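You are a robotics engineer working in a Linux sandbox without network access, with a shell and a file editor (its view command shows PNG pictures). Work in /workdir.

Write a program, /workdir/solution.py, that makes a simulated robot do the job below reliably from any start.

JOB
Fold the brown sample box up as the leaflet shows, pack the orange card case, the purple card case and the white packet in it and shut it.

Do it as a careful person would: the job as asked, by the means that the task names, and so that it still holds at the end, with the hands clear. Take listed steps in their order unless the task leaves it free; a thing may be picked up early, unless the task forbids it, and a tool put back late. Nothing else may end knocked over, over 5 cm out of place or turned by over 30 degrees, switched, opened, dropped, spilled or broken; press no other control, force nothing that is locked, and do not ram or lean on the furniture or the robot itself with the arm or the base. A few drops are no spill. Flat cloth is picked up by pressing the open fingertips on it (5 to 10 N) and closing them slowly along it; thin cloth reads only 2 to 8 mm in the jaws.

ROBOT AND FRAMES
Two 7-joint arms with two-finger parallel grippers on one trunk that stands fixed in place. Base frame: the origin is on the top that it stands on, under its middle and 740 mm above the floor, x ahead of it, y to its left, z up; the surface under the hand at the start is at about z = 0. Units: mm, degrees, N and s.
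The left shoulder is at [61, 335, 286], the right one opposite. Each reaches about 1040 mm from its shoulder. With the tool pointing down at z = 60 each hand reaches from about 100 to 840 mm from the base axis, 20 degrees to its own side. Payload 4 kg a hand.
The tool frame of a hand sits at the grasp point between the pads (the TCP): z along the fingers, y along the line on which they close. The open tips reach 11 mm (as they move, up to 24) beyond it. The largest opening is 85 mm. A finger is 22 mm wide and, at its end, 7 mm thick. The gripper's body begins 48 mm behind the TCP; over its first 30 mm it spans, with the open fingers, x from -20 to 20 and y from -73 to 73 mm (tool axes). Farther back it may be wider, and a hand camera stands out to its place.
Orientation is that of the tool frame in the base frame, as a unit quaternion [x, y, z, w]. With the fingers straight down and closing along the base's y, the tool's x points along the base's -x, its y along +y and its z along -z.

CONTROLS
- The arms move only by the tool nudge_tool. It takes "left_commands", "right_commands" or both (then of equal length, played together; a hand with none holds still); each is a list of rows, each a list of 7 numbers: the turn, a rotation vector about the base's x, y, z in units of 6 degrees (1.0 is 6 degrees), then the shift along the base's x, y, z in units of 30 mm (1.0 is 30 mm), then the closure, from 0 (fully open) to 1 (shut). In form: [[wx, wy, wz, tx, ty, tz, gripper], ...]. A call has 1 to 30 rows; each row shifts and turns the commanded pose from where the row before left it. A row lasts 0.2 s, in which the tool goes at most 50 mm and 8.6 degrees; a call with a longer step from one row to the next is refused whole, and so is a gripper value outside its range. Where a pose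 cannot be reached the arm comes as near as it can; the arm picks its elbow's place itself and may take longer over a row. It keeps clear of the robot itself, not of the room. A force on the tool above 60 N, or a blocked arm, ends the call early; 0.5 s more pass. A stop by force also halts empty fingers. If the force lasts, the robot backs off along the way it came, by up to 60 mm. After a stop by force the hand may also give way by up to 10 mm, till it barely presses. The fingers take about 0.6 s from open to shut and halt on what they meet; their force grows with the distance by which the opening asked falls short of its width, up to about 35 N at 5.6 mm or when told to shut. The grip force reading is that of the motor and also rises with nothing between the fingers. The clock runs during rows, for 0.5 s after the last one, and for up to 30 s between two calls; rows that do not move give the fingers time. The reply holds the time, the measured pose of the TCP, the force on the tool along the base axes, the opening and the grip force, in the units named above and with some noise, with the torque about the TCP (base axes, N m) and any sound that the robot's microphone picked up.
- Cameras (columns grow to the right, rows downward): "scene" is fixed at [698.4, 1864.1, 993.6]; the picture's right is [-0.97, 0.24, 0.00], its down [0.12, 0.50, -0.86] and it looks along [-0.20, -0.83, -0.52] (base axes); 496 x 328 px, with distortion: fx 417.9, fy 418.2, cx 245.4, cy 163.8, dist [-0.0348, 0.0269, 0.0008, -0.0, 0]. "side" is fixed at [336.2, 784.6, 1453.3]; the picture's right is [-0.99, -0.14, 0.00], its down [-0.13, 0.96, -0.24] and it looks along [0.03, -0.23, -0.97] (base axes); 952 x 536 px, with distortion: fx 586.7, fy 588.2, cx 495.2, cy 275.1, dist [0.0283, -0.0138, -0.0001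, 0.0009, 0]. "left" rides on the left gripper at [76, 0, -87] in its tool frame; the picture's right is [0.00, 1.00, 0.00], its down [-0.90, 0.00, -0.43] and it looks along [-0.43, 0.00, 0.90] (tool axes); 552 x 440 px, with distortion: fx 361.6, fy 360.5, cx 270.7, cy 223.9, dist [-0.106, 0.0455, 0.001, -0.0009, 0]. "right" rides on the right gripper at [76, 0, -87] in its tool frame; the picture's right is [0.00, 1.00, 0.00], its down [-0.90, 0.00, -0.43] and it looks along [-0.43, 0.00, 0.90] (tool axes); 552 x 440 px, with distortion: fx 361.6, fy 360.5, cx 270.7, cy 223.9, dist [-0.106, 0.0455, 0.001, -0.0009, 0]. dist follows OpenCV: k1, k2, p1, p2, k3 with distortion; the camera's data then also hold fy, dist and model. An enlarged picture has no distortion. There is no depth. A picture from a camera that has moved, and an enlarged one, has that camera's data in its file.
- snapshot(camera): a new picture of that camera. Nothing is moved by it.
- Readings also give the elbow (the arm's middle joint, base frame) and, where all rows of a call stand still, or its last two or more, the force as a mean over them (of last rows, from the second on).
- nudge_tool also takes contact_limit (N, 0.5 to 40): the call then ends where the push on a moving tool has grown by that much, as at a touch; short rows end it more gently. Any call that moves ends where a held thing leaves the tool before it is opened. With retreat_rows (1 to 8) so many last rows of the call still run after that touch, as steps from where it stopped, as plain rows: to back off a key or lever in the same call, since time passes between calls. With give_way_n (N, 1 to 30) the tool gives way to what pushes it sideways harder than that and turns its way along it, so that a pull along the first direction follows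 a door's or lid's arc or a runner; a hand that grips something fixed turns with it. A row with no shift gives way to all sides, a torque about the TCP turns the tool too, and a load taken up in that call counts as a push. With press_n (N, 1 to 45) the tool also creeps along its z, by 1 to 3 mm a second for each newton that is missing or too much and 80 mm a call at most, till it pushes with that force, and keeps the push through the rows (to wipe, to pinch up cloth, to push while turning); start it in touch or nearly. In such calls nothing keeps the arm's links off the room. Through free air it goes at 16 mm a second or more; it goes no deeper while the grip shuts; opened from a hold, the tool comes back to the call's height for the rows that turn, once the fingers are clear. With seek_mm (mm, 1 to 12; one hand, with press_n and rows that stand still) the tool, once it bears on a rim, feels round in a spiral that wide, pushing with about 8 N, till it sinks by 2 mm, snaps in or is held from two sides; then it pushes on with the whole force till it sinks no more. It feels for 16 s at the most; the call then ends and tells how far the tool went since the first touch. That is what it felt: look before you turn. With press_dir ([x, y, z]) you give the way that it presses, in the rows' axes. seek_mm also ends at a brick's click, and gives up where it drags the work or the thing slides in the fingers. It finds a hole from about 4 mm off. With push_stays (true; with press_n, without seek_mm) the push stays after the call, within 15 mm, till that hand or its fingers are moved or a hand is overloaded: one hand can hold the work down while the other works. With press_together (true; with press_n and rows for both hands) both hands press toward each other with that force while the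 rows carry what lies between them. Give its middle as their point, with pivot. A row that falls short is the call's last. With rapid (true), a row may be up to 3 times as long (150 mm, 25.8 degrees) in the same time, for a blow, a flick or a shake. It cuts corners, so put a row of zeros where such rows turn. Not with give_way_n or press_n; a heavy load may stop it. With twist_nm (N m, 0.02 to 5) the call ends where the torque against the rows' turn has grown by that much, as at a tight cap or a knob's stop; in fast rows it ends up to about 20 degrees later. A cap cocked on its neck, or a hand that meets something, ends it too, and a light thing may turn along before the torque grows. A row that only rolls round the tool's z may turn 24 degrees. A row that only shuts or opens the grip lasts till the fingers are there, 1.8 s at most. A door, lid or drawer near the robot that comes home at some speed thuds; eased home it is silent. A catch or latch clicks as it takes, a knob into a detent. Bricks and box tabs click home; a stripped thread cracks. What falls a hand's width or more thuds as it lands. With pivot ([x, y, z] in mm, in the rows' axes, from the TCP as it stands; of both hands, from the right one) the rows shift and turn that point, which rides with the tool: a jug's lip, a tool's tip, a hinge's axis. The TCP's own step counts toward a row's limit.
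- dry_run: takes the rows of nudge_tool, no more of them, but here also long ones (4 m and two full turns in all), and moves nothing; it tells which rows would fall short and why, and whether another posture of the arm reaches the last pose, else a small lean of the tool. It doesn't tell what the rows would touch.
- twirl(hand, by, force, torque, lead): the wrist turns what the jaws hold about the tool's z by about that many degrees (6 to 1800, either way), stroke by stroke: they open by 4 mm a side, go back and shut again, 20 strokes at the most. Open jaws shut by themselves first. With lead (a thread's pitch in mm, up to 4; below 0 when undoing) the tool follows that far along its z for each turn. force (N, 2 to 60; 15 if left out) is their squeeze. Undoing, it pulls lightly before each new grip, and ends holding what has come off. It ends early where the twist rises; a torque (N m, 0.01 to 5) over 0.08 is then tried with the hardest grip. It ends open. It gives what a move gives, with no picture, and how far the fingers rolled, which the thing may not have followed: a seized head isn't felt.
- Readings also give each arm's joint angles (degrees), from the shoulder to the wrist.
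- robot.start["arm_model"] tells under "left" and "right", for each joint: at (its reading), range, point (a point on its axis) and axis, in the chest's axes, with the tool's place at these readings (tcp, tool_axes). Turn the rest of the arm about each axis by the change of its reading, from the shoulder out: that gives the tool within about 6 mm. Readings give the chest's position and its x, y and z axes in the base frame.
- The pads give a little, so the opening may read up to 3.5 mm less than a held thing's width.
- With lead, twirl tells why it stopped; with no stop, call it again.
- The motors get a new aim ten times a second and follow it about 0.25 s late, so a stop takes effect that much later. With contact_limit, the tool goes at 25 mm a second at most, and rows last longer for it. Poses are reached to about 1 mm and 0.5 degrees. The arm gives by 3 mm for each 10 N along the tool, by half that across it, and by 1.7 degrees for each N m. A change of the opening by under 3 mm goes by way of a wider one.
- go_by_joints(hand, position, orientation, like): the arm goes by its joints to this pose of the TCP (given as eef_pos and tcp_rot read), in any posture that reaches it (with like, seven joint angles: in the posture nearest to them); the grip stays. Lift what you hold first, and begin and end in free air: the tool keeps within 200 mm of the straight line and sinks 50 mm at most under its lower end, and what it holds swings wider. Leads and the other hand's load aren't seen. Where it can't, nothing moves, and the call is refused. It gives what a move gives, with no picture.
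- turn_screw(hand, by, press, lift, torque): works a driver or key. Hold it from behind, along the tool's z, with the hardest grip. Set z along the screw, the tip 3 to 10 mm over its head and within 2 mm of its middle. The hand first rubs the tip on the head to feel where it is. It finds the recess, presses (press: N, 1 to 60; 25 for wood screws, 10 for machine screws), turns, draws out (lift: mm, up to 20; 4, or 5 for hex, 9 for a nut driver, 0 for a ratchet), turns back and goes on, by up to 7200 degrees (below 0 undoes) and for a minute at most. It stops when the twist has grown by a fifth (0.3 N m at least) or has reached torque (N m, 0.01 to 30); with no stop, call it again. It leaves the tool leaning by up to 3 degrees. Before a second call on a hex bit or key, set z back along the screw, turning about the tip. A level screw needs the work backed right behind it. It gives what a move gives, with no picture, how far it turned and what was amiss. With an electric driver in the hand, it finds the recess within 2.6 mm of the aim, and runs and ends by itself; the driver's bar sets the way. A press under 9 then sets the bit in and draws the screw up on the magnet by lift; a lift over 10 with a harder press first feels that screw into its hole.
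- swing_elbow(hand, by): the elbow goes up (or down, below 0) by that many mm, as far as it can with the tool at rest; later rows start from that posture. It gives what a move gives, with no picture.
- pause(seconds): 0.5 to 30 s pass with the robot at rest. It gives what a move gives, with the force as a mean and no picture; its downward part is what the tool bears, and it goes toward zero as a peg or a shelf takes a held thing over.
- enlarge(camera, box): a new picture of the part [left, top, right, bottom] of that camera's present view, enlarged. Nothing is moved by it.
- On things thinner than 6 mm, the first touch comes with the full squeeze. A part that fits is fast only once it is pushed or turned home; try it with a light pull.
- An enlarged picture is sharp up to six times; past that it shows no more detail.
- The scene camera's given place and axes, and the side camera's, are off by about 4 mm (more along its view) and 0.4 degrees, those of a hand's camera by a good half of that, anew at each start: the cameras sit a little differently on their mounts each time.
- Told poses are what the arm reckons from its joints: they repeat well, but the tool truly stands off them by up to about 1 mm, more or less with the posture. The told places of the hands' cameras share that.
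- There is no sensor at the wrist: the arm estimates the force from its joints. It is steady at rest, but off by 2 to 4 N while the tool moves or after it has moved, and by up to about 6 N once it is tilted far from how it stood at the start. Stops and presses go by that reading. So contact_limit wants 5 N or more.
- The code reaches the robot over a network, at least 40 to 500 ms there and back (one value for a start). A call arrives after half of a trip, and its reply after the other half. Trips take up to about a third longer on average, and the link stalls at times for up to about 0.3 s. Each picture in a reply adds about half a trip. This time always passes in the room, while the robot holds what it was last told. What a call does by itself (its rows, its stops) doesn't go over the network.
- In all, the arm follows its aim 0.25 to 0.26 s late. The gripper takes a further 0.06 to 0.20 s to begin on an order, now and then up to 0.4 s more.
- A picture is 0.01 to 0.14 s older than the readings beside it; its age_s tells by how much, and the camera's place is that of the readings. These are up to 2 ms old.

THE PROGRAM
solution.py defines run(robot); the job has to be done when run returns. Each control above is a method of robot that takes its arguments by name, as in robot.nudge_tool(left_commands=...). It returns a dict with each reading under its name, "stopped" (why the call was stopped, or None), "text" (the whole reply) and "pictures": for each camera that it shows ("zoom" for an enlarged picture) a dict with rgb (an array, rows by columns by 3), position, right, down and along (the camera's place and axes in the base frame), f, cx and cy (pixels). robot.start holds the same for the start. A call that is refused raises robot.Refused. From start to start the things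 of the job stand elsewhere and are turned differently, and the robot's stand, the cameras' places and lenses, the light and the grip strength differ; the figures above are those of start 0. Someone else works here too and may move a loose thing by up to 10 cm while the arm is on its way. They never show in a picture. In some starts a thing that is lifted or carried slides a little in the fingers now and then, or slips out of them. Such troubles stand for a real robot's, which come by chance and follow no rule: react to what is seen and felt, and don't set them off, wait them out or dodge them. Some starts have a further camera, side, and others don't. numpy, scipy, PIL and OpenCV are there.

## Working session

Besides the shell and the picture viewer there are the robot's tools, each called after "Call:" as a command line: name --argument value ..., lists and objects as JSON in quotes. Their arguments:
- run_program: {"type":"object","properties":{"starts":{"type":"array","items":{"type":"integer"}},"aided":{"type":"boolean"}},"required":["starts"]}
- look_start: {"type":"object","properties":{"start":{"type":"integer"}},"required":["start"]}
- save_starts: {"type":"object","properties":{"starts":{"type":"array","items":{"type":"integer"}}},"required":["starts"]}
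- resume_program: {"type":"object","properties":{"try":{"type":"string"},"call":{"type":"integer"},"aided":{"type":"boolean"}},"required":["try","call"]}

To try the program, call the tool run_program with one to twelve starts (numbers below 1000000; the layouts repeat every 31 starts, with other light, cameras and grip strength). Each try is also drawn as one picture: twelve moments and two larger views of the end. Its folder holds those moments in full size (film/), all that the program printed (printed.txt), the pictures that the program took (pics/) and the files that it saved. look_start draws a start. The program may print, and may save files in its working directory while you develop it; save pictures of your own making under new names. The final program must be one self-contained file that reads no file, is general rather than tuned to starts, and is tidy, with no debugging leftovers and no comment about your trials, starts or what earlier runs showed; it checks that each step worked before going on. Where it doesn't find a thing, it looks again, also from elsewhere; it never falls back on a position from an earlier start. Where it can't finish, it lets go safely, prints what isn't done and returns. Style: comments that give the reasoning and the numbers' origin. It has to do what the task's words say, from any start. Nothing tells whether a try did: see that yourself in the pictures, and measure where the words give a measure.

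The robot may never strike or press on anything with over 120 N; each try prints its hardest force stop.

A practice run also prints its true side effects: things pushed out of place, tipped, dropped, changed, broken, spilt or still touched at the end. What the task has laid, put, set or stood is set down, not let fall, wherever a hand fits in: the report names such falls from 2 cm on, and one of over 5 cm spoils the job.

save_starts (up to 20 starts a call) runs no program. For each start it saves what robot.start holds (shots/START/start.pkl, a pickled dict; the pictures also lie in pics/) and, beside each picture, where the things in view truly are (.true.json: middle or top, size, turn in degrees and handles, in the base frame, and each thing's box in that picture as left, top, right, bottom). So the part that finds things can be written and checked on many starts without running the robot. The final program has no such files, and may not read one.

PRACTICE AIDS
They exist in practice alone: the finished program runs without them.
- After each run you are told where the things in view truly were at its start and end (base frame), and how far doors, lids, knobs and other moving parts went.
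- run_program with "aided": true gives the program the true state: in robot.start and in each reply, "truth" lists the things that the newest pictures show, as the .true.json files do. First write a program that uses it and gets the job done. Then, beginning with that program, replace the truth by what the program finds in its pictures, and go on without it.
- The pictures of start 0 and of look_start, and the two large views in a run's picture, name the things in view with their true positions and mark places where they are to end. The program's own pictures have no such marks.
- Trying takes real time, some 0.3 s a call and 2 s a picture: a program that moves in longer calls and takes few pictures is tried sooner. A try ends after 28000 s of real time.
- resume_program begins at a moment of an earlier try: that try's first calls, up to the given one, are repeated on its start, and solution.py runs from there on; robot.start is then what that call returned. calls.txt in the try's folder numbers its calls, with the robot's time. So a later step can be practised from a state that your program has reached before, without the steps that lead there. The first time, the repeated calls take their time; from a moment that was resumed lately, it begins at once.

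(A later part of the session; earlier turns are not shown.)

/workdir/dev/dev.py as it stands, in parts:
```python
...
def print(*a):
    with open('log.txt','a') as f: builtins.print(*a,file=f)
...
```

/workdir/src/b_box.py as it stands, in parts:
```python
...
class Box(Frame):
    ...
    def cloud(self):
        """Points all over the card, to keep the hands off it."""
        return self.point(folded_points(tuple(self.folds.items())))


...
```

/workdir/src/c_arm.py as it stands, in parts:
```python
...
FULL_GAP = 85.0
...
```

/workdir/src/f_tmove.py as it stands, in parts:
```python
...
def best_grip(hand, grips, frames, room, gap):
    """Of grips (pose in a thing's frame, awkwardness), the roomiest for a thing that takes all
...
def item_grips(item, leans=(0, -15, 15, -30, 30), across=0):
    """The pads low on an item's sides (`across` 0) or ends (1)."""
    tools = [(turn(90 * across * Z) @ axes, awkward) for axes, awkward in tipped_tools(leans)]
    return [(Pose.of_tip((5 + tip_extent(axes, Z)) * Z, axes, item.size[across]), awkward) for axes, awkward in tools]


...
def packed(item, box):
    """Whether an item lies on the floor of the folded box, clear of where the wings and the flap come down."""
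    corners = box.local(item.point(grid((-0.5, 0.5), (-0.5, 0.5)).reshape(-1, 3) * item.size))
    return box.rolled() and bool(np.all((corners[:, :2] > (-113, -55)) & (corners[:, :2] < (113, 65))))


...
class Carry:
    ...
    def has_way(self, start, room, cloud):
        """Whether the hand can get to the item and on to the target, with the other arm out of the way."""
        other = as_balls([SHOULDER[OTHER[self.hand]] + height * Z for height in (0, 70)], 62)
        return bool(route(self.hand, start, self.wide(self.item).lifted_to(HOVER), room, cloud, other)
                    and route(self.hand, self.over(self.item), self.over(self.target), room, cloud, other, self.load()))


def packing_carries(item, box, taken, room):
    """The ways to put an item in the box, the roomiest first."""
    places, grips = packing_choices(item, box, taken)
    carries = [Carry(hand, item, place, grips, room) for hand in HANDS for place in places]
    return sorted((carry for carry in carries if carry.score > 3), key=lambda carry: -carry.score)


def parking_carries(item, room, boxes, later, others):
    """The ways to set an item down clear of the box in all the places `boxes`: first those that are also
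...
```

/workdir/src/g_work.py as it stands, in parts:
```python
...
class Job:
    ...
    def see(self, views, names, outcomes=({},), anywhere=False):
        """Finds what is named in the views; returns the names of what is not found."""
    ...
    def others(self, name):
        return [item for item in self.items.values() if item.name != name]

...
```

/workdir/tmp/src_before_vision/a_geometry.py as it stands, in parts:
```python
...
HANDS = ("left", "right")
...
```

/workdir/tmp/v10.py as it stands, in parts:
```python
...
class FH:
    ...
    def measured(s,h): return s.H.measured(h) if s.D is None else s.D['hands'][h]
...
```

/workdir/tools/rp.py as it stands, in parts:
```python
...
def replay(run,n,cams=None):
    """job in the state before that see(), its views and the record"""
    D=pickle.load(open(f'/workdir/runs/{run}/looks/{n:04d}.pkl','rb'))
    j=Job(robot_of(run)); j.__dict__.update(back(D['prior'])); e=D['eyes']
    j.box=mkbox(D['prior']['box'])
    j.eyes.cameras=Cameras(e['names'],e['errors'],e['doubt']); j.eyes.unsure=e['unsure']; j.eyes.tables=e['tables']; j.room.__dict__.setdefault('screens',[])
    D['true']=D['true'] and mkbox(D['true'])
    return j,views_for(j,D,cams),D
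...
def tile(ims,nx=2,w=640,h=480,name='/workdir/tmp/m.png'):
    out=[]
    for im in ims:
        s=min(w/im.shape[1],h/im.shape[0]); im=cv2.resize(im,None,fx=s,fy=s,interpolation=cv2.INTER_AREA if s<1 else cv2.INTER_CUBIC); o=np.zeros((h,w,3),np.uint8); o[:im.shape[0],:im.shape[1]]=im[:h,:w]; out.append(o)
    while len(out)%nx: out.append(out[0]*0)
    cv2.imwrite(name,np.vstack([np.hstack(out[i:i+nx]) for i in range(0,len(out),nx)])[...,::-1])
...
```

```bash
cd /workdir; cat src/d_hands.py src/k_eyes.py
```

```text
# ---------------------------------------------------------------- moving the hands

LEAST_APART = 0.0                # between the two arms' balls, which are a little oversize
NO_PUSH = np.zeros(3)


class Pose:
    """A place of the TCP, the tool's axes, the opening of the jaws and the force that the tips exert."""

    push = NO_PUSH

    def __init__(self, tcp, axes, gap=0.0, push=NO_PUSH):
        self.tcp, self.axes, self.gap, self.push = np.array(tcp, float), np.array(axes, float), float(gap), np.array(push, float)

    @classmethod
    def of_tip(cls, tip, axes, gap=0.0, push=NO_PUSH):
        return cls(tip - tip_reach(gap) * axes[:, 2], axes, gap, push)

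    @property
    def tip(self):
        return self.tcp + tip_reach(self.gap) * self.axes[:, 2]

    def shifted(self, shift):
        return Pose(self.tcp + shift, self.axes, self.gap)

    def lifted_to(self, height):
        return self.shifted(max(0.0, height - self.tip[2]) * Z)

    def opened(self, gap):
        return Pose(self.tcp, self.axes, gap)

    def pushing(self, push):
        return Pose(self.tcp, self.axes, self.gap, push)

    def placed(self, box):
        """This pose of the box's frame in the base frame."""
        return Pose(box.point(self.tcp), box.axes @ self.axes, self.gap, box.axes @ self.push)


def between(a, b, step=45.0, turning=8.0):
    """Poses that lead straight from a to b (b included), one for each row of 0.2 s."""
    spin = turn_vector(b.axes @ a.axes.T)
    length = np.linalg.norm(b.tcp - a.tcp) + 0.6 * np.linalg.norm(b.push - a.push)      # an arm gives by about 0.6 mm per N
    count = max(1, math.ceil(max(length / step, np.linalg.norm(spin) / turning) - 1e-6))
    return [Pose(a.tcp + (b.tcp - a.tcp) * t, turn(spin * t) @ a.axes, a.gap + (b.gap - a.gap) * t, a.push + (b.push - a.push) * t)
            for t in np.arange(1, count + 1) / count]


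def shape_of(hand, poses, elbows=None):
    return arm_shape(hand, [p.tcp for p in poses], [p.axes for p in poses], max(p.gap for p in poses), elbows)


def to_polar(hand, pose):
    """Distance and bearing from the shoulder, height, camera's side and lean. Straight lines
    in these terms go round the arm's base and never roll the wrist through its limit."""
    up = -pose.axes[:, 2]
    lean = unit(up * (1, 1, 0)) * np.degrees(np.arccos(min(1.0, up[2])))
    out = pose.tcp - SHOULDER[hand]
    camera = bearing((turn(np.cross(lean, Z)) @ pose.axes)[:, 0])
    roll = arm_posture(hand, pose.tcp[None], pose.axes[None])[3][0]
    return np.array([math.hypot(*out[:2]), bearing(out), pose.tcp[2], roll + wrap(camera - bearing(out) - roll), *lean[:2]])


def from_polar(hand, polar):
    polar = np.atleast_2d(polar)
    tcp = SHOULDER[hand] * (1, 1, 0) + polar[:, :1] * level(polar[:, 1]) + polar[:, 2:3] * Z
    return tcp, downward(polar[:, 1] + polar[:, 3], np.column_stack([polar[:, 4:], np.zeros(len(polar))]))


def polar_rows(a, b):
    """How many rows straight lines in polar terms take."""
    d = (b - a).T
    shift = np.linalg.norm([d[0], np.radians(d[1]) * np.maximum(a.T[0], b.T[0]), d[2]], axis=0)
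    return np.maximum(shift / 44, np.linalg.norm([d[1] + d[3], d[4], d[5]], axis=0) / 8.0)


def polar_line(corners):
    return np.vstack([np.linspace(p, q, math.ceil(polar_rows(p, q)) + 1)[1:] for p, q in zip(corners, corners[1:]) if np.any(p != q)] or [corners[-1]])


def detour(a, b, clear):
    """Corners of a way from a to b, or None: random branches grow from both ends till they meet."""
    chance = np.random.default_rng(0)
    low = np.min([a, b, (230, a[1], 100, 0, 0, 0)], axis=0) - (0, 25, 0, 30, 5, 5)
    high = np.max([a, b, (700, a[1], 480, 0, 0, 0)], axis=0) + (0, 25, 0, 30, 5, 5)
    trees = [[[a]], [[b]]]
    for count in range(1000):
        growing, waiting = trees[count % 2], trees[1 - count % 2]
        aim = chance.uniform(low, high)
        branch = growing[polar_rows(np.array([way[-1] for way in growing]), aim).argmin()]
        tip = branch[-1] + (aim - branch[-1]) * min(1.0, chance.uniform(0.7, 4) / polar_rows(branch[-1], aim))
        if clear([branch[-1], tip]):
            growing.append([*branch, tip])
            facing = waiting[polar_rows(np.array([way[-1] for way in waiting]), tip).argmin()]
            if clear([tip, facing[-1]]):
                corners = (growing[-1] + facing[::-1])[::-1 if count % 2 else 1]
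                for first in range(len(corners)):
                    last = next((i for i in range(len(corners) - 1, first + 1, -1) if clear([corners[first], corners[i]])), first + 1)
                    corners = corners[:first + 1] + corners[last:]
                return corners
    return None


def route(hand, start, goal, room, cloud, other, load=None):
    """Poses that lead to the goal clear of the room, of the `other` arm's balls and of those in
    `cloud`, or None. `load` are the balls of a held thing in the tool's frame."""
    gap = max(start.gap, goal.gap)
    a, b = to_polar(hand, start), to_polar(hand, goal)

    def freedom(polar):
        tcp, axes = from_polar(hand, polar)
        balls, slack = arm_shape(hand, tcp, axes, gap)
        if load is not None:
            held = placed_balls(load, tcp, axes)
            slack = np.min([slack, gaps(held, cloud), room.floor_gaps(held).min(axis=1) + np.maximum(tcp[:, 2] - 300, 0) - 20], axis=0)
        return np.min([slack + 10, room.gaps(balls), gaps(balls, other), gaps(balls[:, :GRIPPER], cloud)], axis=0)

    # A hand that stands close to something must be able to leave, and to arrive.
    leaving, arriving = freedom([a, b]) - 3

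    def clear(corners):
        polar = polar_line(corners)
        return np.all(freedom(polar) >= np.minimum(15, np.minimum(leaving + 1.5 * polar_rows(polar, a), arriving + 1.5 * polar_rows(polar, b))))

    def raised(polar, height):
        return np.array([*polar[:2], max(polar[2], height), *polar[3:]])

    ways = [[a, raised(a, height), raised(b, height), b] for height in (0, 60, 95, 130, 190, 260, 340, 420)]
    corners = next(filter(clear, ways), None) or detour(a, b, clear)
    return corners and [Pose(tcp, axes, goal.gap) for tcp, axes in zip(*from_polar(hand, polar_line(corners)))]


class Hands:
    """Sends rows to the robot and keeps track of the commanded poses."""

    def __init__(self, robot):
        self.robot = robot
        self.reply = robot.start
        self.aim = {hand: self.measured(hand) for hand in HANDS}
        self.lead = dict.fromkeys(HANDS, NO_PUSH)       # how far beyond its aim a pushing hand is sent
        self.clicks = 0
        self.chains = {hand: Chain(robot.start["arm_model"][hand], np.array(robot.start["chest position"])) for hand in HANDS}

    def measured(self, hand):
        return Pose(self.reply[hand + "_eef_pos"], Rotation.from_quat(self.reply[hand + "_tcp_rot"]).as_matrix(),
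                    np.clip(self.reply[hand + "_finger_gap"], 0, FULL_GAP))

    def force(self, hand):
        return np.array(self.reply[hand + "_wrist_force"], float)

    def shape(self, hand):
        """The arm's balls as it stands."""
        pose = self.measured(hand)
        return arm_shape(hand, pose.tcp, pose.axes, pose.gap, np.array(self.reply[hand + "_elbow"], float))[0][0]

    def call(self, name, **arguments):
        reply = getattr(self.robot, name)(**arguments)
        if "left_eef_pos" in reply:
            self.reply = reply
        self.clicks += sum(line.count("click") for line in reply["text"].splitlines() if line.startswith("heard"))
        return reply

    def follow(self, hand, poses, **options):
        """Goes through the poses, a row for each, more where they lie far apart.
        Returns None, or the reason why the hand stopped or fell short."""
        leads = [NO_PUSH] * len(poses)
        if any(pose.push.any() for pose in poses):
            postures = self.chains[hand].rehearse(self.reply[hand + "_joint angles"], [self.aim[hand], *poses])[1:]
            leads = list(map(yielding, postures, poses))
        path = [self.aim[hand].shifted(self.lead[hand])]
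        for pose, lead in zip(poses, leads):
            path += between(path[-1], pose.shifted(lead), 49.0, 8.5)
        for first in range(0, len(path) - 1, 30):
            part = path[first:first + 31]
            rows = [[*map(float, turn_vector(b.axes @ a.axes.T) / 6), *map(float, (b.tcp - a.tcp) / 30),
                     float(np.clip(1 - b.gap / FULL_GAP, 0, 1))] for a, b in zip(part, part[1:])]
            reply = self.call("nudge_tool", **{hand + "_commands": rows}, **options)
            if reply["stopped"] or "out of reach" in reply["text"]:
                self.aim[hand] = part[-1]
                self.resume(hand)
                return reply["stopped"] or "out of reach"
        if poses:
            self.aim[hand], self.lead[hand] = poses[-1], leads[-1]
        return None

    def resume(self, hand):
        """After a stop the robot takes the measured pose as the commanded one."""
        self.aim[hand], self.lead[hand] = self.measured(hand).opened(self.aim[hand].gap), NO_PUSH

    def go(self, hand, pose, step=45.0, **options):
        return self.follow(hand, between(self.aim[hand], pose, step), **options)

    def traverse(self, hand, poses, room):
        """Follows a route through free air. Routes are planned with the elbow at its highest, so it
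        is swung back up wherever it would drift far, or toward the room or the other arm."""
        other, swung = self.shape(OTHER[hand]), False
        while poses:
            postures = self.chains[hand].rehearse(self.reply[hand + "_joint angles"], [self.aim[hand], *poses])[1:]
            elbows = np.array([points[3] for points, _ in postures])
            planned, _ = shape_of(hand, poses)
            real, _ = shape_of(hand, poses, elbows)
            drift = np.linalg.norm(elbows - planned[:, ELBOW, :3], axis=1)
            free = [np.minimum(room.gaps(balls), gaps(balls, other)) for balls in (real, planned)]
            risky = np.flatnonzero((drift > 150) | (free[0] < np.minimum(free[1] - 8, 25)))
            count = max(int(swung), risky[0] - 1) if len(risky) else len(poses)
            part, poses = poses[:count], poses[count:]
            stop = self.follow(hand, part + part[-1:])
            if stop:
                return stop
            if poses or drift[-1] > 45:
                self.call("swing_elbow", hand=hand, by=250)
                swung = True
            # At rest in free air the reading is the truth; later rows are steps from it.
            self.aim[hand] = self.measured(hand).opened(self.aim[hand].gap)
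        return None


# ---------------------------------------------------------------- keeping track of the things

CREASES = list(PANELS)
ANY_YAW = np.arange(0, 360, 4)
FEW_POINTS = 12                  # of an item's rim; fewer tell nothing
Fit = collections.namedtuple("Fit", "thing spread cameras support")


def better(*fits):
    return max(filter(None, fits), key=lambda fit: fit.support.merit)


class Eyes:
    """Takes pictures and finds the box, its folds and the items in them."""

    def __init__(self, hands):
        self.hands = hands
        self.whole = hands.robot.start["pictures"]
        self.tables = {camera: table_colour(picture) for camera, picture in self.whole.items()}
        self.cameras = Cameras(self.whole)
        self.unsure = np.zeros(len(CREASES))        # how far each fold may be off, in degrees

    def view(self, camera, picture):
        view = View(camera, picture, self.tables[camera])
        self.cameras.correct([view])
        view.hide_balls(np.vstack([MAST_BALLS, BASE_BALLS] + [self.hands.shape(hand)[GRIPPER * (hand == camera):] for hand in HANDS]))
        if camera in HANDS:
            view.hide_fingers(self.hands.measured(camera))
        return view

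    def take(self, points=None):
        """A view from each camera. Those that stand fixed are enlarged round the points, if there are any."""
        self.cameras = self.cameras.spread_out()
        views = []
        for camera, whole in self.whole.items():
            if camera in HANDS or points is None:
                picture = self.hands.call("snapshot", camera=camera)["pictures"][camera]
            else:
                frame = View(camera, whole, self.tables[camera])
                pixels, margin = frame.pixels(points), 50 * frame.focus[0] / np.linalg.norm(frame.position - points.mean(axis=0))
                box = [*np.clip(pixels.min(axis=0) - margin, 0, frame.size - 40), *np.clip(pixels.max(axis=0) + margin, 40, frame.size)]
                picture = self.hands.call("enlarge", camera=camera, box=[int(value) for value in box])["pictures"]["zoom"]
            views.append(self.view(camera, picture))
        return views

    def fit(self, thing, spread, views):
        thing, spread, cameras = self.cameras.fit(thing, np.array(spread, float), views)
        return Fit(thing, spread, cameras, Support(thing, views))

    def sweep(self, box, crease, views, fresh):
        """The box with one crease at the angle that the edges of all that hangs on it speak for most. The other
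        panels' edges are spoken for. A crease that is not freshly folded moves only to where it is plainly seen."""
        number, now = CREASES.index(crease), box.folds[crease]
        views = [Edges(box, view, ~HANGS_ON[:, number]).used_up() for view in views]
        slack = np.zeros(3 + len(CREASES))
        slack[3 + number] = 3.0
        angles = np.array([now, *range(-54 if "ear" in crease else 0, 157 if "side" in crease else 115, 6)])
        merits = np.array([Support(box.folded({crease: angle}), views, HANGS_ON[:, number], slack).merit for angle in angles])
        merits -= np.minimum(np.abs(angles - now) / 10, 2)
        return box.folded({crease: angles[merits.argmax()]}) if fresh or merits.max() > 1 else box

    def find_box(self, views, guesses, folded, items, room=None):
        """The box as the views show it, or None. The first of the `guesses` is the likeliest; the creases
        named in `folded` may be at any angle, and the others only creep. With `room`, it may lie anywhere."""
        views = [view.without(item.corners(3) for item in items) for view in views]
        box, loose = guesses[0], np.isin(CREASES, list(folded))
        creep = [0.4 if abs(angle) < 2 else 3.0 if crease in ("floor", "back wall", "lid") else 1.5 for crease, angle in box.folds.items()]
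        folding = np.where(loose, 7.0, np.minimum(np.hypot(self.unsure, creep), 7.0))
        if box.rolled() and "inner wall" not in folded:
            box, folding = box.folded(SQUARED), np.where(np.isin(CREASES, list(SQUARED)), 0.7, folding)

        # First its place, by the panels that have not moved; someone may have pushed it by 100 mm.
        best = None if room else self.fit(box, [5, 5, 2, *folding], views)
        steady = ~HANGS_ON[:, loose].any(axis=1)
        if room or best.support.matched[steady].sum() < 0.65 * best.support.asked[steady].sum() + 3:
            self.cameras.correct(views)
            places = search(box, views, room, ANY_YAW, 10) if room else search(box, views, None, box.yaw + np.arange(-45, 46, 3), 6)
            best = better(best, *(self.fit(place, [15, 15, 3, *folding], views) for place in places))

        # Then the folds: the fresh ones, and those that the pictures deny, since a finger may
        # have brushed them. The other guesses are tried if any panel is still denied after the first.
        for number, guess in enumerate(guesses):
            denied = (best.support.asked > 5) & (best.support.matched < 0.5 * best.support.asked)
            if number == 1 and not denied.any():
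                break
            best.cameras.correct(views)
            guess = guess.at(*best.thing.origin[:2], best.thing.yaw) if number else best.thing
            swept = loose | denied & (folding > 1)
            for crease in itertools.compress(CREASES, swept):
                guess = self.sweep(guess, crease, views, crease in folded)
            if guess.folds != best.thing.folds:
                rival = self.fit(guess, [3, 3, 1, *np.where(swept, 7.0, folding)], views)
                best = rival if rival.support.merit > best.support.merit + 4 * bool(number) else best

        if best.support.asked.sum() < 25 or best.support.share < 0.6 or np.hypot(*best.spread[:2]) + 150 * math.radians(best.spread[2]) > 12:
            return None
        self.cameras, self.unsure = best.cameras, best.spread[3:]
        return best.thing

    def find_item(self, views, item, box, room=None):
        """An item as the views show it: as it was if they do not show its place, and None if it is not to be found."""
        def unblocked(view):
            """The panels whose plane lies between the camera and the item may hide it."""
            (axes, origins), middle = box.placings, item.origin + item.size[2] / 2 * Z
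            in_front = dot(view.position - origins, axes[:, :, 2]) * dot(middle - origins, axes[:, :, 2]) < 0
            return view.without(map(box.outline, itertools.compress(PANELS, in_front)))

        self.cameras.correct(views)
        here = None if room else self.fit(item, [4, 4, 4], list(map(unblocked, views)))
        if here and here.support.asked.sum() < FEW_POINTS:
            return item
        if here and here.support.share > 0.6:
            return here.thing
        there = better(*(self.fit(place, [6, 6, 8], views) for place in search(item, views, room, np.arange(0, 180, 12), 8 if room else 5)))
        if there.support.matched.sum() > FEW_POINTS and there.support.share > 0.7:
            return there.thing
        return item if here and here.support.share > 0.4 else None

    def check_item(self, views, item):
        """A carried item as it is seen, or as it should be if the views do not tell."""
        fit = self.fit(item, [5, 5, 3], views)
        return fit.thing if fit.support.asked.sum() > FEW_POINTS and fit.support.share > 0.6 else item


def overhang(box, views):
    """How many points of the box's outline have more card a few mm beyond them."""
    count = 0
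    for view in views:
        edges = Edges(box, view)
        beyond = view.pixels(edges.points + (4 + edges.grain)[:, None] * edges.across)
        count += (edges.weight * ~edges.fluted) @ view.sample(view.shows[BOX] & (view.hidden == 0), beyond)
    return count
```

```bash
cd /workdir; cat tools/rp.py; cat dev/dev.py; cat l2.sh; tail -25 runs/084_start7/log.txt | cut -c1-260
```

```text
# replay of recorded looks (runs from 083 on)
import sys,os; sys.path.insert(0,'/workdir/tools')
from lk import *
import off, functools
class Rec:
    def __init__(s,run): s.start=pickle.load(open(f'/workdir/runs/{run}/start.pkl','rb'))
@functools.cache
def robot_of(run): return Rec(run)
def replay(run,n,cams=None):
    """job in the state before that see(), its views and the record"""
    D=pickle.load(open(f'/workdir/runs/{run}/looks/{n:04d}.pkl','rb'))
    j=Job(robot_of(run)); j.__dict__.update(back(D['prior'])); e=D['eyes']
    j.box=mkbox(D['prior']['box'])
    j.eyes.cameras=Cameras(e['names'],e['errors'],e['doubt']); j.eyes.unsure=e['unsure']; j.eyes.tables=e['tables']; j.room.__dict__.setdefault('screens',[])
    D['true']=D['true'] and mkbox(D['true'])
    return j,views_for(j,D,cams),D
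def views_for(j,D,cams=None):
    V=[]
    for c,p,r in D['views']:
        if cams and c not in cams: continue
        j.hands.reply={**j.hands.reply,**r}; V.append(j.eyes.view(c,{**p,'rgb':cv2.imdecode(p['rgb'],1)}))
    return V
def numbers(run): return [int(f[-8:-4]) for f in looks(run)]
def fs(B,T=None): return ' '.join(f'{SH[k]}={v:.0f}'+(f'/{T.folds[k]:.0f}' if T and abs(T.folds[k]-v)>6 else '') for k,v in B.folds.items() if abs(v)>2 or T and abs(T.folds[k])>2)
def crop(v,B,im,k=1,m=30):
    px=v.pixels(B.cloud())*k; lo=np.clip(px.min(0)-m,0,v.size*k-40).astype(int); hi=np.clip(px.max(0)+m,40,v.size*k).astype(int)
    return im[lo[1]:max(hi[1],lo[1]+40),lo[0]:max(hi[0],lo[0]+40)]
def tile(ims,nx=2,w=640,h=480,name='/workdir/tmp/m.png'):
    out=[]
    for im in ims:
        s=min(w/im.shape[1],h/im.shape[0]); im=cv2.resize(im,None,fx=s,fy=s,interpolation=cv2.INTER_AREA if s<1 else cv2.INTER_CUBIC); o=np.zeros((h,w,3),np.uint8); o[:im.shape[0],:im.shape[1]]=im[:h,:w]; out.append(o)
    while len(out)%nx: out.append(out[0]*0)
    cv2.imwrite(name,np.vstack([np.hstack(out[i:i+nx]) for i in range(0,len(out),nx)])[...,::-1])
def drawn(v,thing,reach=2.):
    im=v.rgb.copy(); im[v.hidden>0]=im[v.hidden>0]*.6
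    if thing is not None:
        E=Edges(thing,v)
        if len(E.slab):
            f,told=E.measure(np.full(len(E.slab),reach))
            for p,a,t,fl in zip(v.pixels(E.points),f,told,E.fluted):
                cv2.circle(im,tuple(np.round(p*8).astype(int)),12,(128,128,128) if not t else (255,0,0) if np.isnan(a) else (255,255,0) if fl else (0,255,0),-1,cv2.LINE_AA,3)
    return im
if __name__=='__main__':
    run,n=sys.argv[1],int(sys.argv[2]); j,V,D=replay(run,n)
    print(D['names'],D['anywhere'],[{SH[k]:round(v) for k,v in o.items()} for o in D['outcomes']])
    t=time.process_time(); print('missing',j.see(V,D['names'],D['outcomes'],D['anywhere']),time.process_time()-t); print(fs(j.box,D['true']))
    B=j.standing(); S=Support(B,V); print({SH[k]:f'{m:.0f}/{a:.0f}' for k,m,a in zip(PANELS,S.matched,S.asked) if a>1})
    tile([crop(v,B,drawn(v,B)) for v in V])

# ---- development only
import builtins, os, pickle, time
def print(*a):
    with open('log.txt','a') as f: builtins.print(*a,file=f)
SH={'left side':'LS','right side':'RS','left front ear':'LFE','right front ear':'RFE','left back ear':'LBE','right back ear':'RBE','front wall':'FW','wall top':'WT','inner wall':'IW','back wall':'BW','lid':'LID','left lid wing':'LW','right lid wing':'RW','lid flap':'FL'}
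LAST={}; NCALL=[0]; JOB=[None]; PICT={}
_call=Hands.call
def call(self,name,**k):
    if name not in('snapshot','enlarge'): save_state()
    NCALL[0]+=1
    r=_call(self,name,**k)
    if name in('snapshot','enlarge'): PICT['truth']=r.get('truth',[])
    for l in r['text'].splitlines():
        if name!='swing_elbow' and any(w in l for w in('sound','heard','click','thud','short','stopped','leant','out of reach')): print('   TEXT',NCALL[0],l[:200])
    return r
Hands.call=call
def plain(o):
    if isinstance(o,(Pose,Frame,Room)) or type(o).__name__ in('Item','Share'): return {'__c':type(o).__name__,**{k:plain(v) for k,v in o.__dict__.items()}}
    if isinstance(o,dict): return {k:plain(v) for k,v in o.items()}
    if isinstance(o,(list,tuple)): return type(o)(plain(v) for v in o)
    return o
def save_state():
    j=JOB[0]
    if j is None: return
    os.makedirs('state',exist_ok=True)
    d={k:plain(v) for k,v in j.__dict__.items() if k not in('hands','eyes','itinerary')}
    pickle.dump((NCALL[0],plain(j.hands.aim),{**d,"__eyes":eyes_state(j.eyes),"__lead":j.hands.lead,"__clicks":j.hands.clicks}),open('state/%d.pkl'%NCALL[0],'wb'))
_init=Job.__init__
def init(j,robot):
    _init(j,robot); JOB[0]=j
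    pickle.dump({k:v for k,v in robot.start.items()},open('start.pkl','wb'))
Job.__init__=init
def begin(robot):
    if RESUME and len(robot.start.get('pictures') or {})<3:
        robot.start['pictures']={}
        for c in('scene','right','left','side'):
            try: robot.start['pictures'][c]=robot.snapshot(camera=c)['pictures'][c]
            except robot.Refused: pass
    j=Job(robot)
    if RESUME:
        def back(o):
            if isinstance(o,dict) and '__c' in o:
                x=object.__new__(globals()[o['__c']]); x.__dict__.update({k:back(v) for k,v in o.items() if k!='__c'}); return x
            if isinstance(o,dict): return {k:back(v) for k,v in o.items()}
            if isinstance(o,(list,tuple)): return type(o)(back(v) for v in o)
            return o
        key=min(RESUME,key=lambda k:sum(np.linalg.norm(pickle.loads(RESUME[k])[1][h]['tcp']-j.hands.aim[h].tcp) for h in HANDS)); j.key=key; print('resume',key)
        NCALL[0],aim,d=pickle.loads(RESUME[key]); d.pop('key',0); j.hands.aim=back(aim); j.hands.lead=d.pop("__lead",j.hands.lead); j.hands.clicks=d.pop("__clicks",0)
        e=d.pop('__eyes',None)
        if e: j.eyes.cameras=Cameras(e['names'],e['errors'],e['doubt']); j.eyes.unsure=e['unsure']; j.eyes.tables=e['tables']
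        j.__dict__.update(back(d))
    return j
def truth(j,cam=None):
    r=j.hands.call('snapshot',camera=cam) if cam else j.hands.reply
    return {t['name']:t for t in r.get('truth',[])}
def true_box(j,cam=None,old=None,T=None):
    T=T or truth(j,cam); b=T.get('brown sample box')
    if not b: return old
    folds=dict(old.folds) if old else {}
    folds.update({k:T['brown sample box '+k]['now'] for k in SH if 'brown sample box '+k in T})
    B=Box(*b['centre'][:2],b['yaw'],folds); A=[[0,0]];P=[b['centre'][:2]]
    PIV={'left side':(-121.5,0),'right side':(121.5,0),'front wall':(0,-71.5),'back wall':(0,71.5)}
    for k,q in PIV.items():
        if 'brown sample box '+k in T: A.append(q); P.append(T['brown sample box '+k]['pivot'][:2])
    if len(A)>2 and b['tilt']<3:
        A=np.array(A,float);P=np.array(P,float);a=A-A.mean(0);p=P-P.mean(0)
        yaw=math.degrees(math.atan2((a[:,0]*p[:,1]-a[:,1]*p[:,0]).sum(),(a*p).sum()))
        yaw=b['yaw']+np.clip(wrap(yaw-b['yaw']),-.5,.5)
        B=Box(*(P.mean(0)-turn(yaw*Z)[:2,:2]@A.mean(0)),yaw,folds)
    B.tilt=b['tilt']
    if b['tilt']>=3 and 'brown sample box back wall' in T:
        p=T['brown sample box back wall']['pivot']; B=Box(*(np.array(p[:2])-turn(b['yaw']*Z)[:2,:2]@(0,71.5)),b['yaw'],folds); B.tilt=b['tilt']
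    return B
def show(j,tag,cam=None,hands=HANDS):
    B=true_box(j,cam); H=j.hands
    o=f"[{NCALL[0]}] {tag}"+(f" t={H.reply['clock']:.0f}" if cam else '')
    if B:
        o+=(f" box {B.origin[:2].round(1).tolist()} y{B.yaw:.1f}" if cam else f" d{j.box.local(B.origin)[:2].round(1).tolist()} {wrap(B.yaw-j.box.yaw):.1f}")+(f" TILT{B.tilt}" if B.tilt else '')+' '+' '.join(f'{SH[k]}={v:.0f}' for k,v in B.folds.items() if (abs(v)>=1.5 if cam else abs(v-LAST.get(k,0))>=.7))
        LAST.update(B.folds)
    F=j.box
    for h in hands:
        m=H.measured(h)
        o+=f" | {h[0]} {F.local(m.tip).round(1).tolist()} f{(H.force(h)@F.axes).round().astype(int).tolist()}"+(f" g{m.gap:.1f}" if m.gap>.5 else '')
    print(o); save_state()
def brief(B): return f"box {B.origin[:2].round(1).tolist()} y{B.yaw:.1f} "+' '.join(f'{SH[k]}={v:.0f}' for k,v in B.folds.items() if k in SH and abs(v-LAST.get(k,0))>=2.5)
_view=Eyes.view
def view(self,camera,picture):
    v=_view(self,camera,picture); r=self.hands.reply
    v.record=(camera,{**picture,'rgb':cv2.imencode('.png',np.asarray(picture['rgb'])[...,:3],[cv2.IMWRITE_PNG_COMPRESSION,1])[1]},{k:x for k,x in r.items() if k.startswith(HANDS)})
    v.truth=PICT.get('truth',self.hands.robot.start.get('truth',[]))
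    return v
Eyes.view=view
def eyes_state(e): return dict(errors=e.cameras.errors,doubt=e.cameras.doubt,names=e.cameras.names,unsure=e.unsure,tables=e.tables)
def item_error(it,t):
    d=it.local(np.array([*t['centre'][:2],0]))
    return np.hypot(*d[:2]),wrap(2*(t['yaw']-it.yaw))/2
_see=Job.see
def see(j,views,names,outcomes=({},),anywhere=False):
    t0=time.process_time(); H=j.hands
    T={t['name']:t for v in views for t in v.truth}
    D=dict(views=[v.record for v in views],names=list(names),outcomes=outcomes,anywhere=anywhere,truth=T,eyes=copy.deepcopy(eyes_state(j.eyes)),
           prior=plain(dict(box=j.box,items=j.items,held=j.held,room=j.room,load=j.load)))
    was=dict(j.items); before=j.box
    missing=_see(j,views,names,outcomes,anywhere)
    B=true_box(j,None,j.box,T) if T else None
    D['after']=plain(dict(box=j.box,items=j.items,missing=missing)); D['true']=plain(B) if B is not j.box else None
    os.makedirs('looks',exist_ok=True); pickle.dump(D,open('looks/%04d.pkl'%NCALL[0],'wb'))
    o=f"[{NCALL[0]}] look t={H.reply['clock']:.0f} d{before.local(j.box.origin)[:2].round(1).tolist()} {wrap(j.box.yaw-before.yaw):.1f} "+brief(j.box); LAST.update({k:v for k,v in j.box.folds.items() if abs(v-LAST.get(k,0))>=2.5})
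    if anywhere: o+=' ANYWHERE'
    if missing: o+=f' MISSING {missing}'
    if D['true']:
        e=j.box.local(B.origin)[:2]; y=wrap(B.yaw-j.box.yaw)
        if np.hypot(*e)>1.5 or abs(y)>.6: o+=f' ERR{e.round(1).tolist()} {y:.1f}'
        o+=''.join(f' !{SH[k]}{j.box.folds[k]:.0f}/{v:.0f}' for k,v in B.folds.items() if k in SH and k not in("wall top","inner wall") and abs(v-j.box.folds[k])>7)
    for k,it in j.items.items():
        if k in was and moved(was[k],it,0)>4 and not packed(it,j.box): o+=f' {k[:3]}>{r1(it.origin[:2])}'
        if k in T:
            d,y=item_error(it,T[k])
            if d>2.5 or abs(y)>3: o+=f' !{k[:3]}{d:.0f}/{y:.0f}'
    if j.held: o+=' f'+str(r1(H.force(j.held[0])@j.box.axes))
    print(o+f' cpu {time.process_time()-t0:.0f}')
    return missing
Job.see=see
_check=Eyes.check_item
def check(e,views,item):
    r=_check(e,views,item); T={t['name']:t for v in views for t in v.truth}
    print(f'   carried d{item.local(r.origin)[:2].round(1).tolist()} {wrap(r.yaw-item.yaw):.1f}'+(' UNSEEN' if r is item else '')+(' err %.1f %.1f'%item_error(r,T[item.name])+f" z{T[item.name]['foot_top_z'][0]-item.origin[2]:.1f} tilt{T[item.name]['tilt']}" if item.name in T else ''))
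    pickle.dump(plain(item),open('looks/%04d.item'%NCALL[0],'wb'))
    return r
Eyes.check_item=check
def talk(cls,name,fmt,after=None):
    f=getattr(cls,name)
    def g(j,*a,**k):
        t=time.process_time()
        if fmt: print(f'[{NCALL[0]}] '+fmt(j,*a,**k))
        r=f(j,*a,**k)
        if after: print(f'[{NCALL[0]}] '+after(j,r,*a,**k)+f' cpu {time.process_time()-t:.0f}')
        return r
    setattr(cls,name,g)
def r1(v): return np.round(v).astype(int).tolist()
talk(Job,'prepare',lambda j,u:f'== {u.name}',lambda j,p,u:f'   plan {p.score:.0f} worker {p.worker} cam {bearing(p.legs[0][0].axes[:,0]):.0f} hold {r1(p.hold.tip)} z{np.round(p.hold.axes[:,2],2).tolist()}')
talk(Job,'back_off',lambda j,h:f'   BACK OFF {h} {j.hands.reply["stopped"]} at {r1(j.box.local(j.hands.measured(h).tip))} f{r1(j.hands.force(h)@j.box.axes)}')
talk(Job,'slide',lambda j,s:f'-- slide to {r1(s.target.origin[:2])} y{s.target.yaw:.0f} by {s.hand} at {r1(s.grip.tip)}')
talk(Job,'bring',lambda j,p,*a:f'-- carry {p.item.name} by {p.hand} s{p.score:.0f} from {r1(p.item.origin)} to {r1(p.target.origin)} y{p.target.yaw:.0f} z{np.round(p.grip.axes[:,2],2).tolist()}')
talk(Job,'make_way',lambda j,h,*a:f'   make way {h}')
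def trace(j,hand,way,n=2,start=0,end=None,cam='side'):
    H=j.hands; show(j,'ready',cam); way=[p.placed(j.box) for p in way][:end]
    if start: H.follow(hand,way[:start]); show(j,str(start),hands=[hand])
    for i in range(start,len(way),n):
        r=H.follow(hand,way[i:i+n]); p=way[i:i+n][-1]
        show(j,f"{i+n} aim {j.box.local(p.tip).round(1).tolist()} p{r1(p.push@j.box.axes)} lead {np.linalg.norm(H.lead[hand]):.0f} {(r or '')[:60]}",hands=[hand])
        if r: return r
def watchdog(limit):
    import threading,sys,traceback
    me=threading.get_ident()
    def bark():
        print('WATCHDOG',''.join(traceback.format_stack(sys._current_frames()[me])[-4:])); os._exit(3)
    t=threading.Timer(limit,bark); t.daemon=True; t.start()
real_run=run
def run(robot):
    import traceback
    watchdog(globals().get('LIMIT',900))
    try: main(robot)
    except Exception: print(traceback.format_exc()[-900:])
def fold_now(j,name): return truth(j).get('brown sample box '+name,{}).get('now',float('nan'))
#!/bin/bash
# compact logs: l2.sh [runprefix] [lines]; looks that show nothing of note are left out
n=${1:-$(ls /workdir/runs | tail -1 | cut -d_ -f1)}
for d in /workdir/runs/${n}*; do echo "== $(basename $d)"; grep -v -E "make way|== |^ +[~^]+$" $d/log.txt | sed -E 's/ box \[[^]]*\] y[-0-9.]+//; s/ z\[[^]]*\]//; s/ d\[-?[01]\.[0-9], -?[01]\.[0-9]\] -?0\.[0-9]//; s/ cpu [0-2]$//; s/ card case//; s/ +/ /g; s/worker //; s/ t=[0-9]+//; s/ !(WT|IW)90\/[0-9]+//g; s/ look//' | grep -v -E '^\[[0-9]+\] ?( f\[[^]]*\])?$' | tail -${2:-200} | tr '\n' ';' | cut -c1-${3:-6000}; echo; tail -8 $d/printed.txt; done
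[368]    make way left
[375] look t=561 d[-0.2, -0.3] -0.1 box [322.0, -83.7] y135.5  cpu 0
[380] look t=565 d[-0.1, -0.1] -0.0 box [322.1, -83.7] y135.5  f[-8, -1, 31] cpu 0
[380]    plan 24 worker left cam 172 hold [15, 170, 9] z[0.33, 0.33, -0.88] cpu 1
[386] look t=580 d[0.4, 0.1] -0.0 box [321.8, -83.5] y135.5 RW=87 f[-8, -2, 31] cpu 0
[386] == lid flap
[386] -- slide to [355, -150] y77 by left at [-122, 0, 16]
[387]    make way right
[394] look t=593 d[-0.0, -0.5] -0.0 box [322.2, -83.2] y135.5  cpu 0
[402] look t=605 d[0.7, 0.2] 0.1 box [354.8, -149.3] y77.0  cpu 0
[402]    make way left
[410] look t=616 d[0.2, 0.2] 0.1 box [354.7, -149.0] y77.1  cpu 0
[415] look t=621 d[-0.2, 0.4] -0.0 box [354.3, -149.1] y77.1  f[-1, -7, 39] cpu 0
[415]    plan 17 worker left cam 175 hold [-15, 132, 6] z[-0.17, 0.17, -0.97] cpu 2
[421] look t=632 d[-0.0, 0.1] -0.0 box [354.2, -149.1] y77.0 FL=52 f[-1, -6, 38] cpu 0
[422]    make way left
[430] look t=646 d[0.1, -0.6] 0.1 box [354.8, -149.1] y77.1  cpu 0
[432] -- carry orange card case by right s22 from [128, 191, 0] to [338, -210, 3] y77 z[0.0, 0.26, -0.97]
[439] look t=661 d[-0.2, 0.3] -0.0 box [354.5, -149.3] y77.1  cpu 0
   carried d[0.0, 0.0] 0.0 UNSEEN err 1.5 -0.2 z-4.2 tilt1
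[446] look t=669 d[-0.2, 0.4] -0.1 box [354.0, -149.3] y77.0  cpu 0
[459] look t=684 d[0.2, -0.2] 0.1 box [354.3, -149.2] y77.1  MISSING ['purple card case'] !pur100/-2 cpu 1
[463] look t=684 d[0.0, 0.0] 0.0 box [354.3, -149.2] y77.1  ANYWHERE pur>[144, 287] !pur6/0 cpu 0
Not done: packing it, shutting it. Reason: the purple card case could not be packed
cpu 60.68302921
```

```bash
cd /workdir; (timeout 900 python3 tmp/v10.py 0 1 6 25 7 > tmp/v10a.txt 2>&1 &) ; cat tmp/v10.py; cat tmp/c1.py; sed -n 400,416p runs/084_start13/calls.txt | cut -c1-300; ls runs/084_start13 runs/084_start13/film
```

```text
# sequential tracking on the recorded looks (old format)
import sys; sys.path.insert(0,'/workdir/tools')
from vw import *
class FH:
    def __init__(s,n): s.robot=FakeRobot(n); s.H=Hands(s.robot); s.D=None
    def shape(s,h): return s.H.shape(h) if s.D is None else s.D['balls'][NB*HANDS.index(h):][:NB]
    def measured(s,h): return s.H.measured(h) if s.D is None else s.D['hands'][h]
def titem(D,k):
    t=D['truth'].get(k); return t and Item(k,*t['centre'][:2],t['yaw'],t['foot_top_z'][0])
def track(n,drop=(),verbose=False,upto=999,show=None):
    H=FH(n)
    for c in drop: H.robot.start['pictures'].pop(c)
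    E=Eyes(H); V=[E.view(c,p) for c,p in H.robot.start['pictures'].items()]; t0=time.process_time(); L=looks(f'078_start{n}')
    B=E.find_box(V,[Box(300,0,0)],{},[],load(L[0])['room']); folds=B.folds; R=[]; FE=[]; IE=[]
    for i,f in enumerate(L[:upto]):
        D=H.D=load(f); T=D['true']; t=time.process_time(); E.cameras=E.cameras.spread_out()
        V=[E.view(c,p) for c,p in D['pics'].items() if c not in drop]
        V=[v.without([titem(D,k).corners(4) for k in SIZES if titem(D,k) and k not in D['pitems'] and titem(D,k).origin[2]>10]) for v in V]
        box=D['pbox'].folded(folds); ex=D['expected']; out=[ex]+([{k:folds[k] for k in ex}] if ex else []); closing=ex.get('lid',0)>80
        if closing: out=[SHUT]+AJAR; box=box.folded({'left back ear':89,'right back ear':89})
        if 'inner wall' in ex and T.rolled(): box=box.folded(SQUARED); out=[{}]; ex={}
        st=lambda f: box.folded(f).pinned(box.local(D['held'][1].tip)[1]) if D['held'] else box.folded(f)
        its=[x for x in (titem(D,k) for k in D['pitems']) if x]
        F=E.find_box(V,[st(f) for f in out],out[0],its)
        o=''; bad=False
        if F is None: o+='LOST '; F=T; bad=True
        folds={**F.folds,'floor':0}
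        d=T.local(F.origin); R.append([*d[:2],wrap(F.yaw-T.yaw)]); bad|=np.hypot(*d[:2])>2.2
        o+=f'{d[0]:.1f} {d[1]:.1f} {wrap(F.yaw-T.yaw):.2f} '
        if closing: o+=f'shut {[round(overhang(F.folded(SHUT),[v])) for v in V]} true {T.folds["back wall"]:.0f} {T.folds["lid"]:.0f} '+' '.join(f'{F.folds[k]:.0f}' for k in SHUT); bad=True
        for k in PANELS:
            e=F.folds[k]-T.folds[k]; live=k=='floor' or 'brown sample box '+k in D['truth']
            if k in ex and live: FE.append((SH[k],e))
            if live and k not in('wall top','inner wall') and abs(e)>(3.5 if verbose else 5 if k in ex else 9): o+=f' {SH[k]}{"*"*(k in ex)}{T.folds[k]:.0f}{e:+.0f}(s{E.unsure[CREASES.index(k)]:.0f})'; bad=True
        for k,it in D['pitems'].items():
            x=titem(D,k); G=E.find_item(V,it,F)
            if G is None: o+=f' {k[:3]} NONE'; bad=True
            elif x and G is not it:
                e=np.linalg.norm((G.origin-x.origin)[:2]); a=abs(wrap(2*(G.yaw-x.yaw))/2); IE.append((e,a))
                if e>3.5 or a>4: o+=f' {k[:3]} {e:.1f} {a:.0f}'; bad=True
        if bad or verbose: builtins.print(f'  {n}/{i}',o,f't{time.process_time()-t:.1f}',flush=True)
        if show and i in show: show[i]=(V,F,D)
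    R=np.array(R); IE=np.array(IE or [(0,0)])
    print(n,'rms',np.sqrt((R**2).mean(0)).round(2),'first',R[0].round(1),'fold rms',np.sqrt(np.mean([e*e for _,e in FE] or [0])).round(1),'items',len(IE),np.sqrt((IE**2).mean(0)).round(1),'cpu',round(time.process_time()-t0),flush=True)
if __name__=='__main__':
    drop=[a for a in sys.argv[1:] if a in('side','scene')]
    for n in sys.argv[1:]:
        if n.isdigit(): track(int(n),drop,'-v' in sys.argv)
import sys; sys.path.insert(0,'/workdir/tools')
from rp import *
j,V,D=replay('084_start13',406); j.see(V,D['names']); H=j.hands
plan=closing_duet(j.box.folds).share(j.box,j.room,j.held); print(plan.score,plan.worker,j.box.origin,j.box.yaw)
R=H.shape('right'); Rp=shape_of('right',[H.measured('right')])[0][0]; print('right elbow real/planned',R[ELBOW].round(),Rp[ELBOW].round())
leg=[p.placed(j.box) for p in plan.legs[0]]
post=H.chains['left'].rehearse(H.reply['left_joint angles'],[H.measured('left'),*leg])[1:]
el=np.array([p[3] for p,_ in post]); real=shape_of('left',leg,el)[0]; pl=shape_of('left',leg)[0]
for i in range(0,len(leg),2):
    d=np.linalg.norm(real[i,:,None,:3]-R[None,:,:3],axis=-1)-real[i,:,None,3]-R[None,:,3]; a,b=np.unravel_index(d.argmin(),d.shape)
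    print(i,j.box.local(leg[i].tip).round(),'planned',gaps(pl[i:i+1],Rp).round(),'real',d.min().round(),a,b,'elbow drift',np.linalg.norm(el[i]-pl[i,ELBOW,:3]).round())
print(FINGERS,GRIPPER,ELBOW,len(R))
400 637.3 s enlarge
401 639.9 s nudge_tool
402 640.9 s nudge_tool
403 641.3 s enlarge
404 641.8 s snapshot
405 642.4 s snapshot
406 642.9 s enlarge
407 650.1 s nudge_tool
408 652.3 s nudge_tool
409 654.3 s nudge_tool
410 655.7 s nudge_tool
411 656.2 s enlarge
412 656.8 s snapshot
413 657.3 s snapshot
414 657.8 s enlarge
415 663.8 s nudge_tool
416 666.4 s nudge_tool
runs/084_start13:
calls.txt
film
film.png
log.txt
looks
pics
printed.txt
solution.py
start.pkl
state

runs/084_start13/film:
00_0s.png
01_27s.png
02_64s.png
03_100s.png
04_140s.png
05_188s.png
06_267s.png
07_336s.png
08_475s.png
09_590s.png
10_771s.png
11_814s.png
```

```bash
cd /workdir; cat > tmp/c2.py <<'E'
import sys; sys.path.insert(0,'/workdir/tools')
from rp import *
j,V,D=replay('084_start7',463); print(j.see(V,D['names'],D['outcomes'],D['anywhere']))
for k,it in j.items.items(): print(k,it.origin.round(),round(it.yaw),packed(it,j.box))
print(D['truth']['purple card case'])
it=j.items['purple card case']
for hand in HANDS:
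    for across in (0,1):
        print(hand,across,best_grip(hand,item_grips(it,across=across),[it],j.room,FULL_GAP)[0])
C=packing_carries(it,j.box,j.others(it.name),j.room); print([(c.hand,round(c.score)) for c in C])
for c in C: print(c.has_way(j.hands.measured(c.hand),j.room,j.cloud(it.name)))
P=list(itertools.islice(parking_carries(it,j.room,[j.box],(),j.others(it.name)),20)); print([(c.hand,round(c.score),c.target.origin.round()) for c in P])
tile([v.rgb for v in V])
E
timeout 300 python3 tmp/c2.py
```

```text
[]
purple card case [144. 287.   0.] -2 False
white packet [ 585. -546.    0.] -18 False
orange card case [ 337. -210.    3.] 77 True
{'name': 'purple card case', 'centre': [138.0, 287.0, 9.0], 'size': [59.0, 99.0, 18.0], 'yaw': -2.0, 'tilt': 0, 'foot_top_z': [0.0, 18.0]}
left 0 -22.012254372201824
left 1 -25.774091762154
right 0 -10.2513427734375
right 1 3.3650816435514668
[]
[]
```

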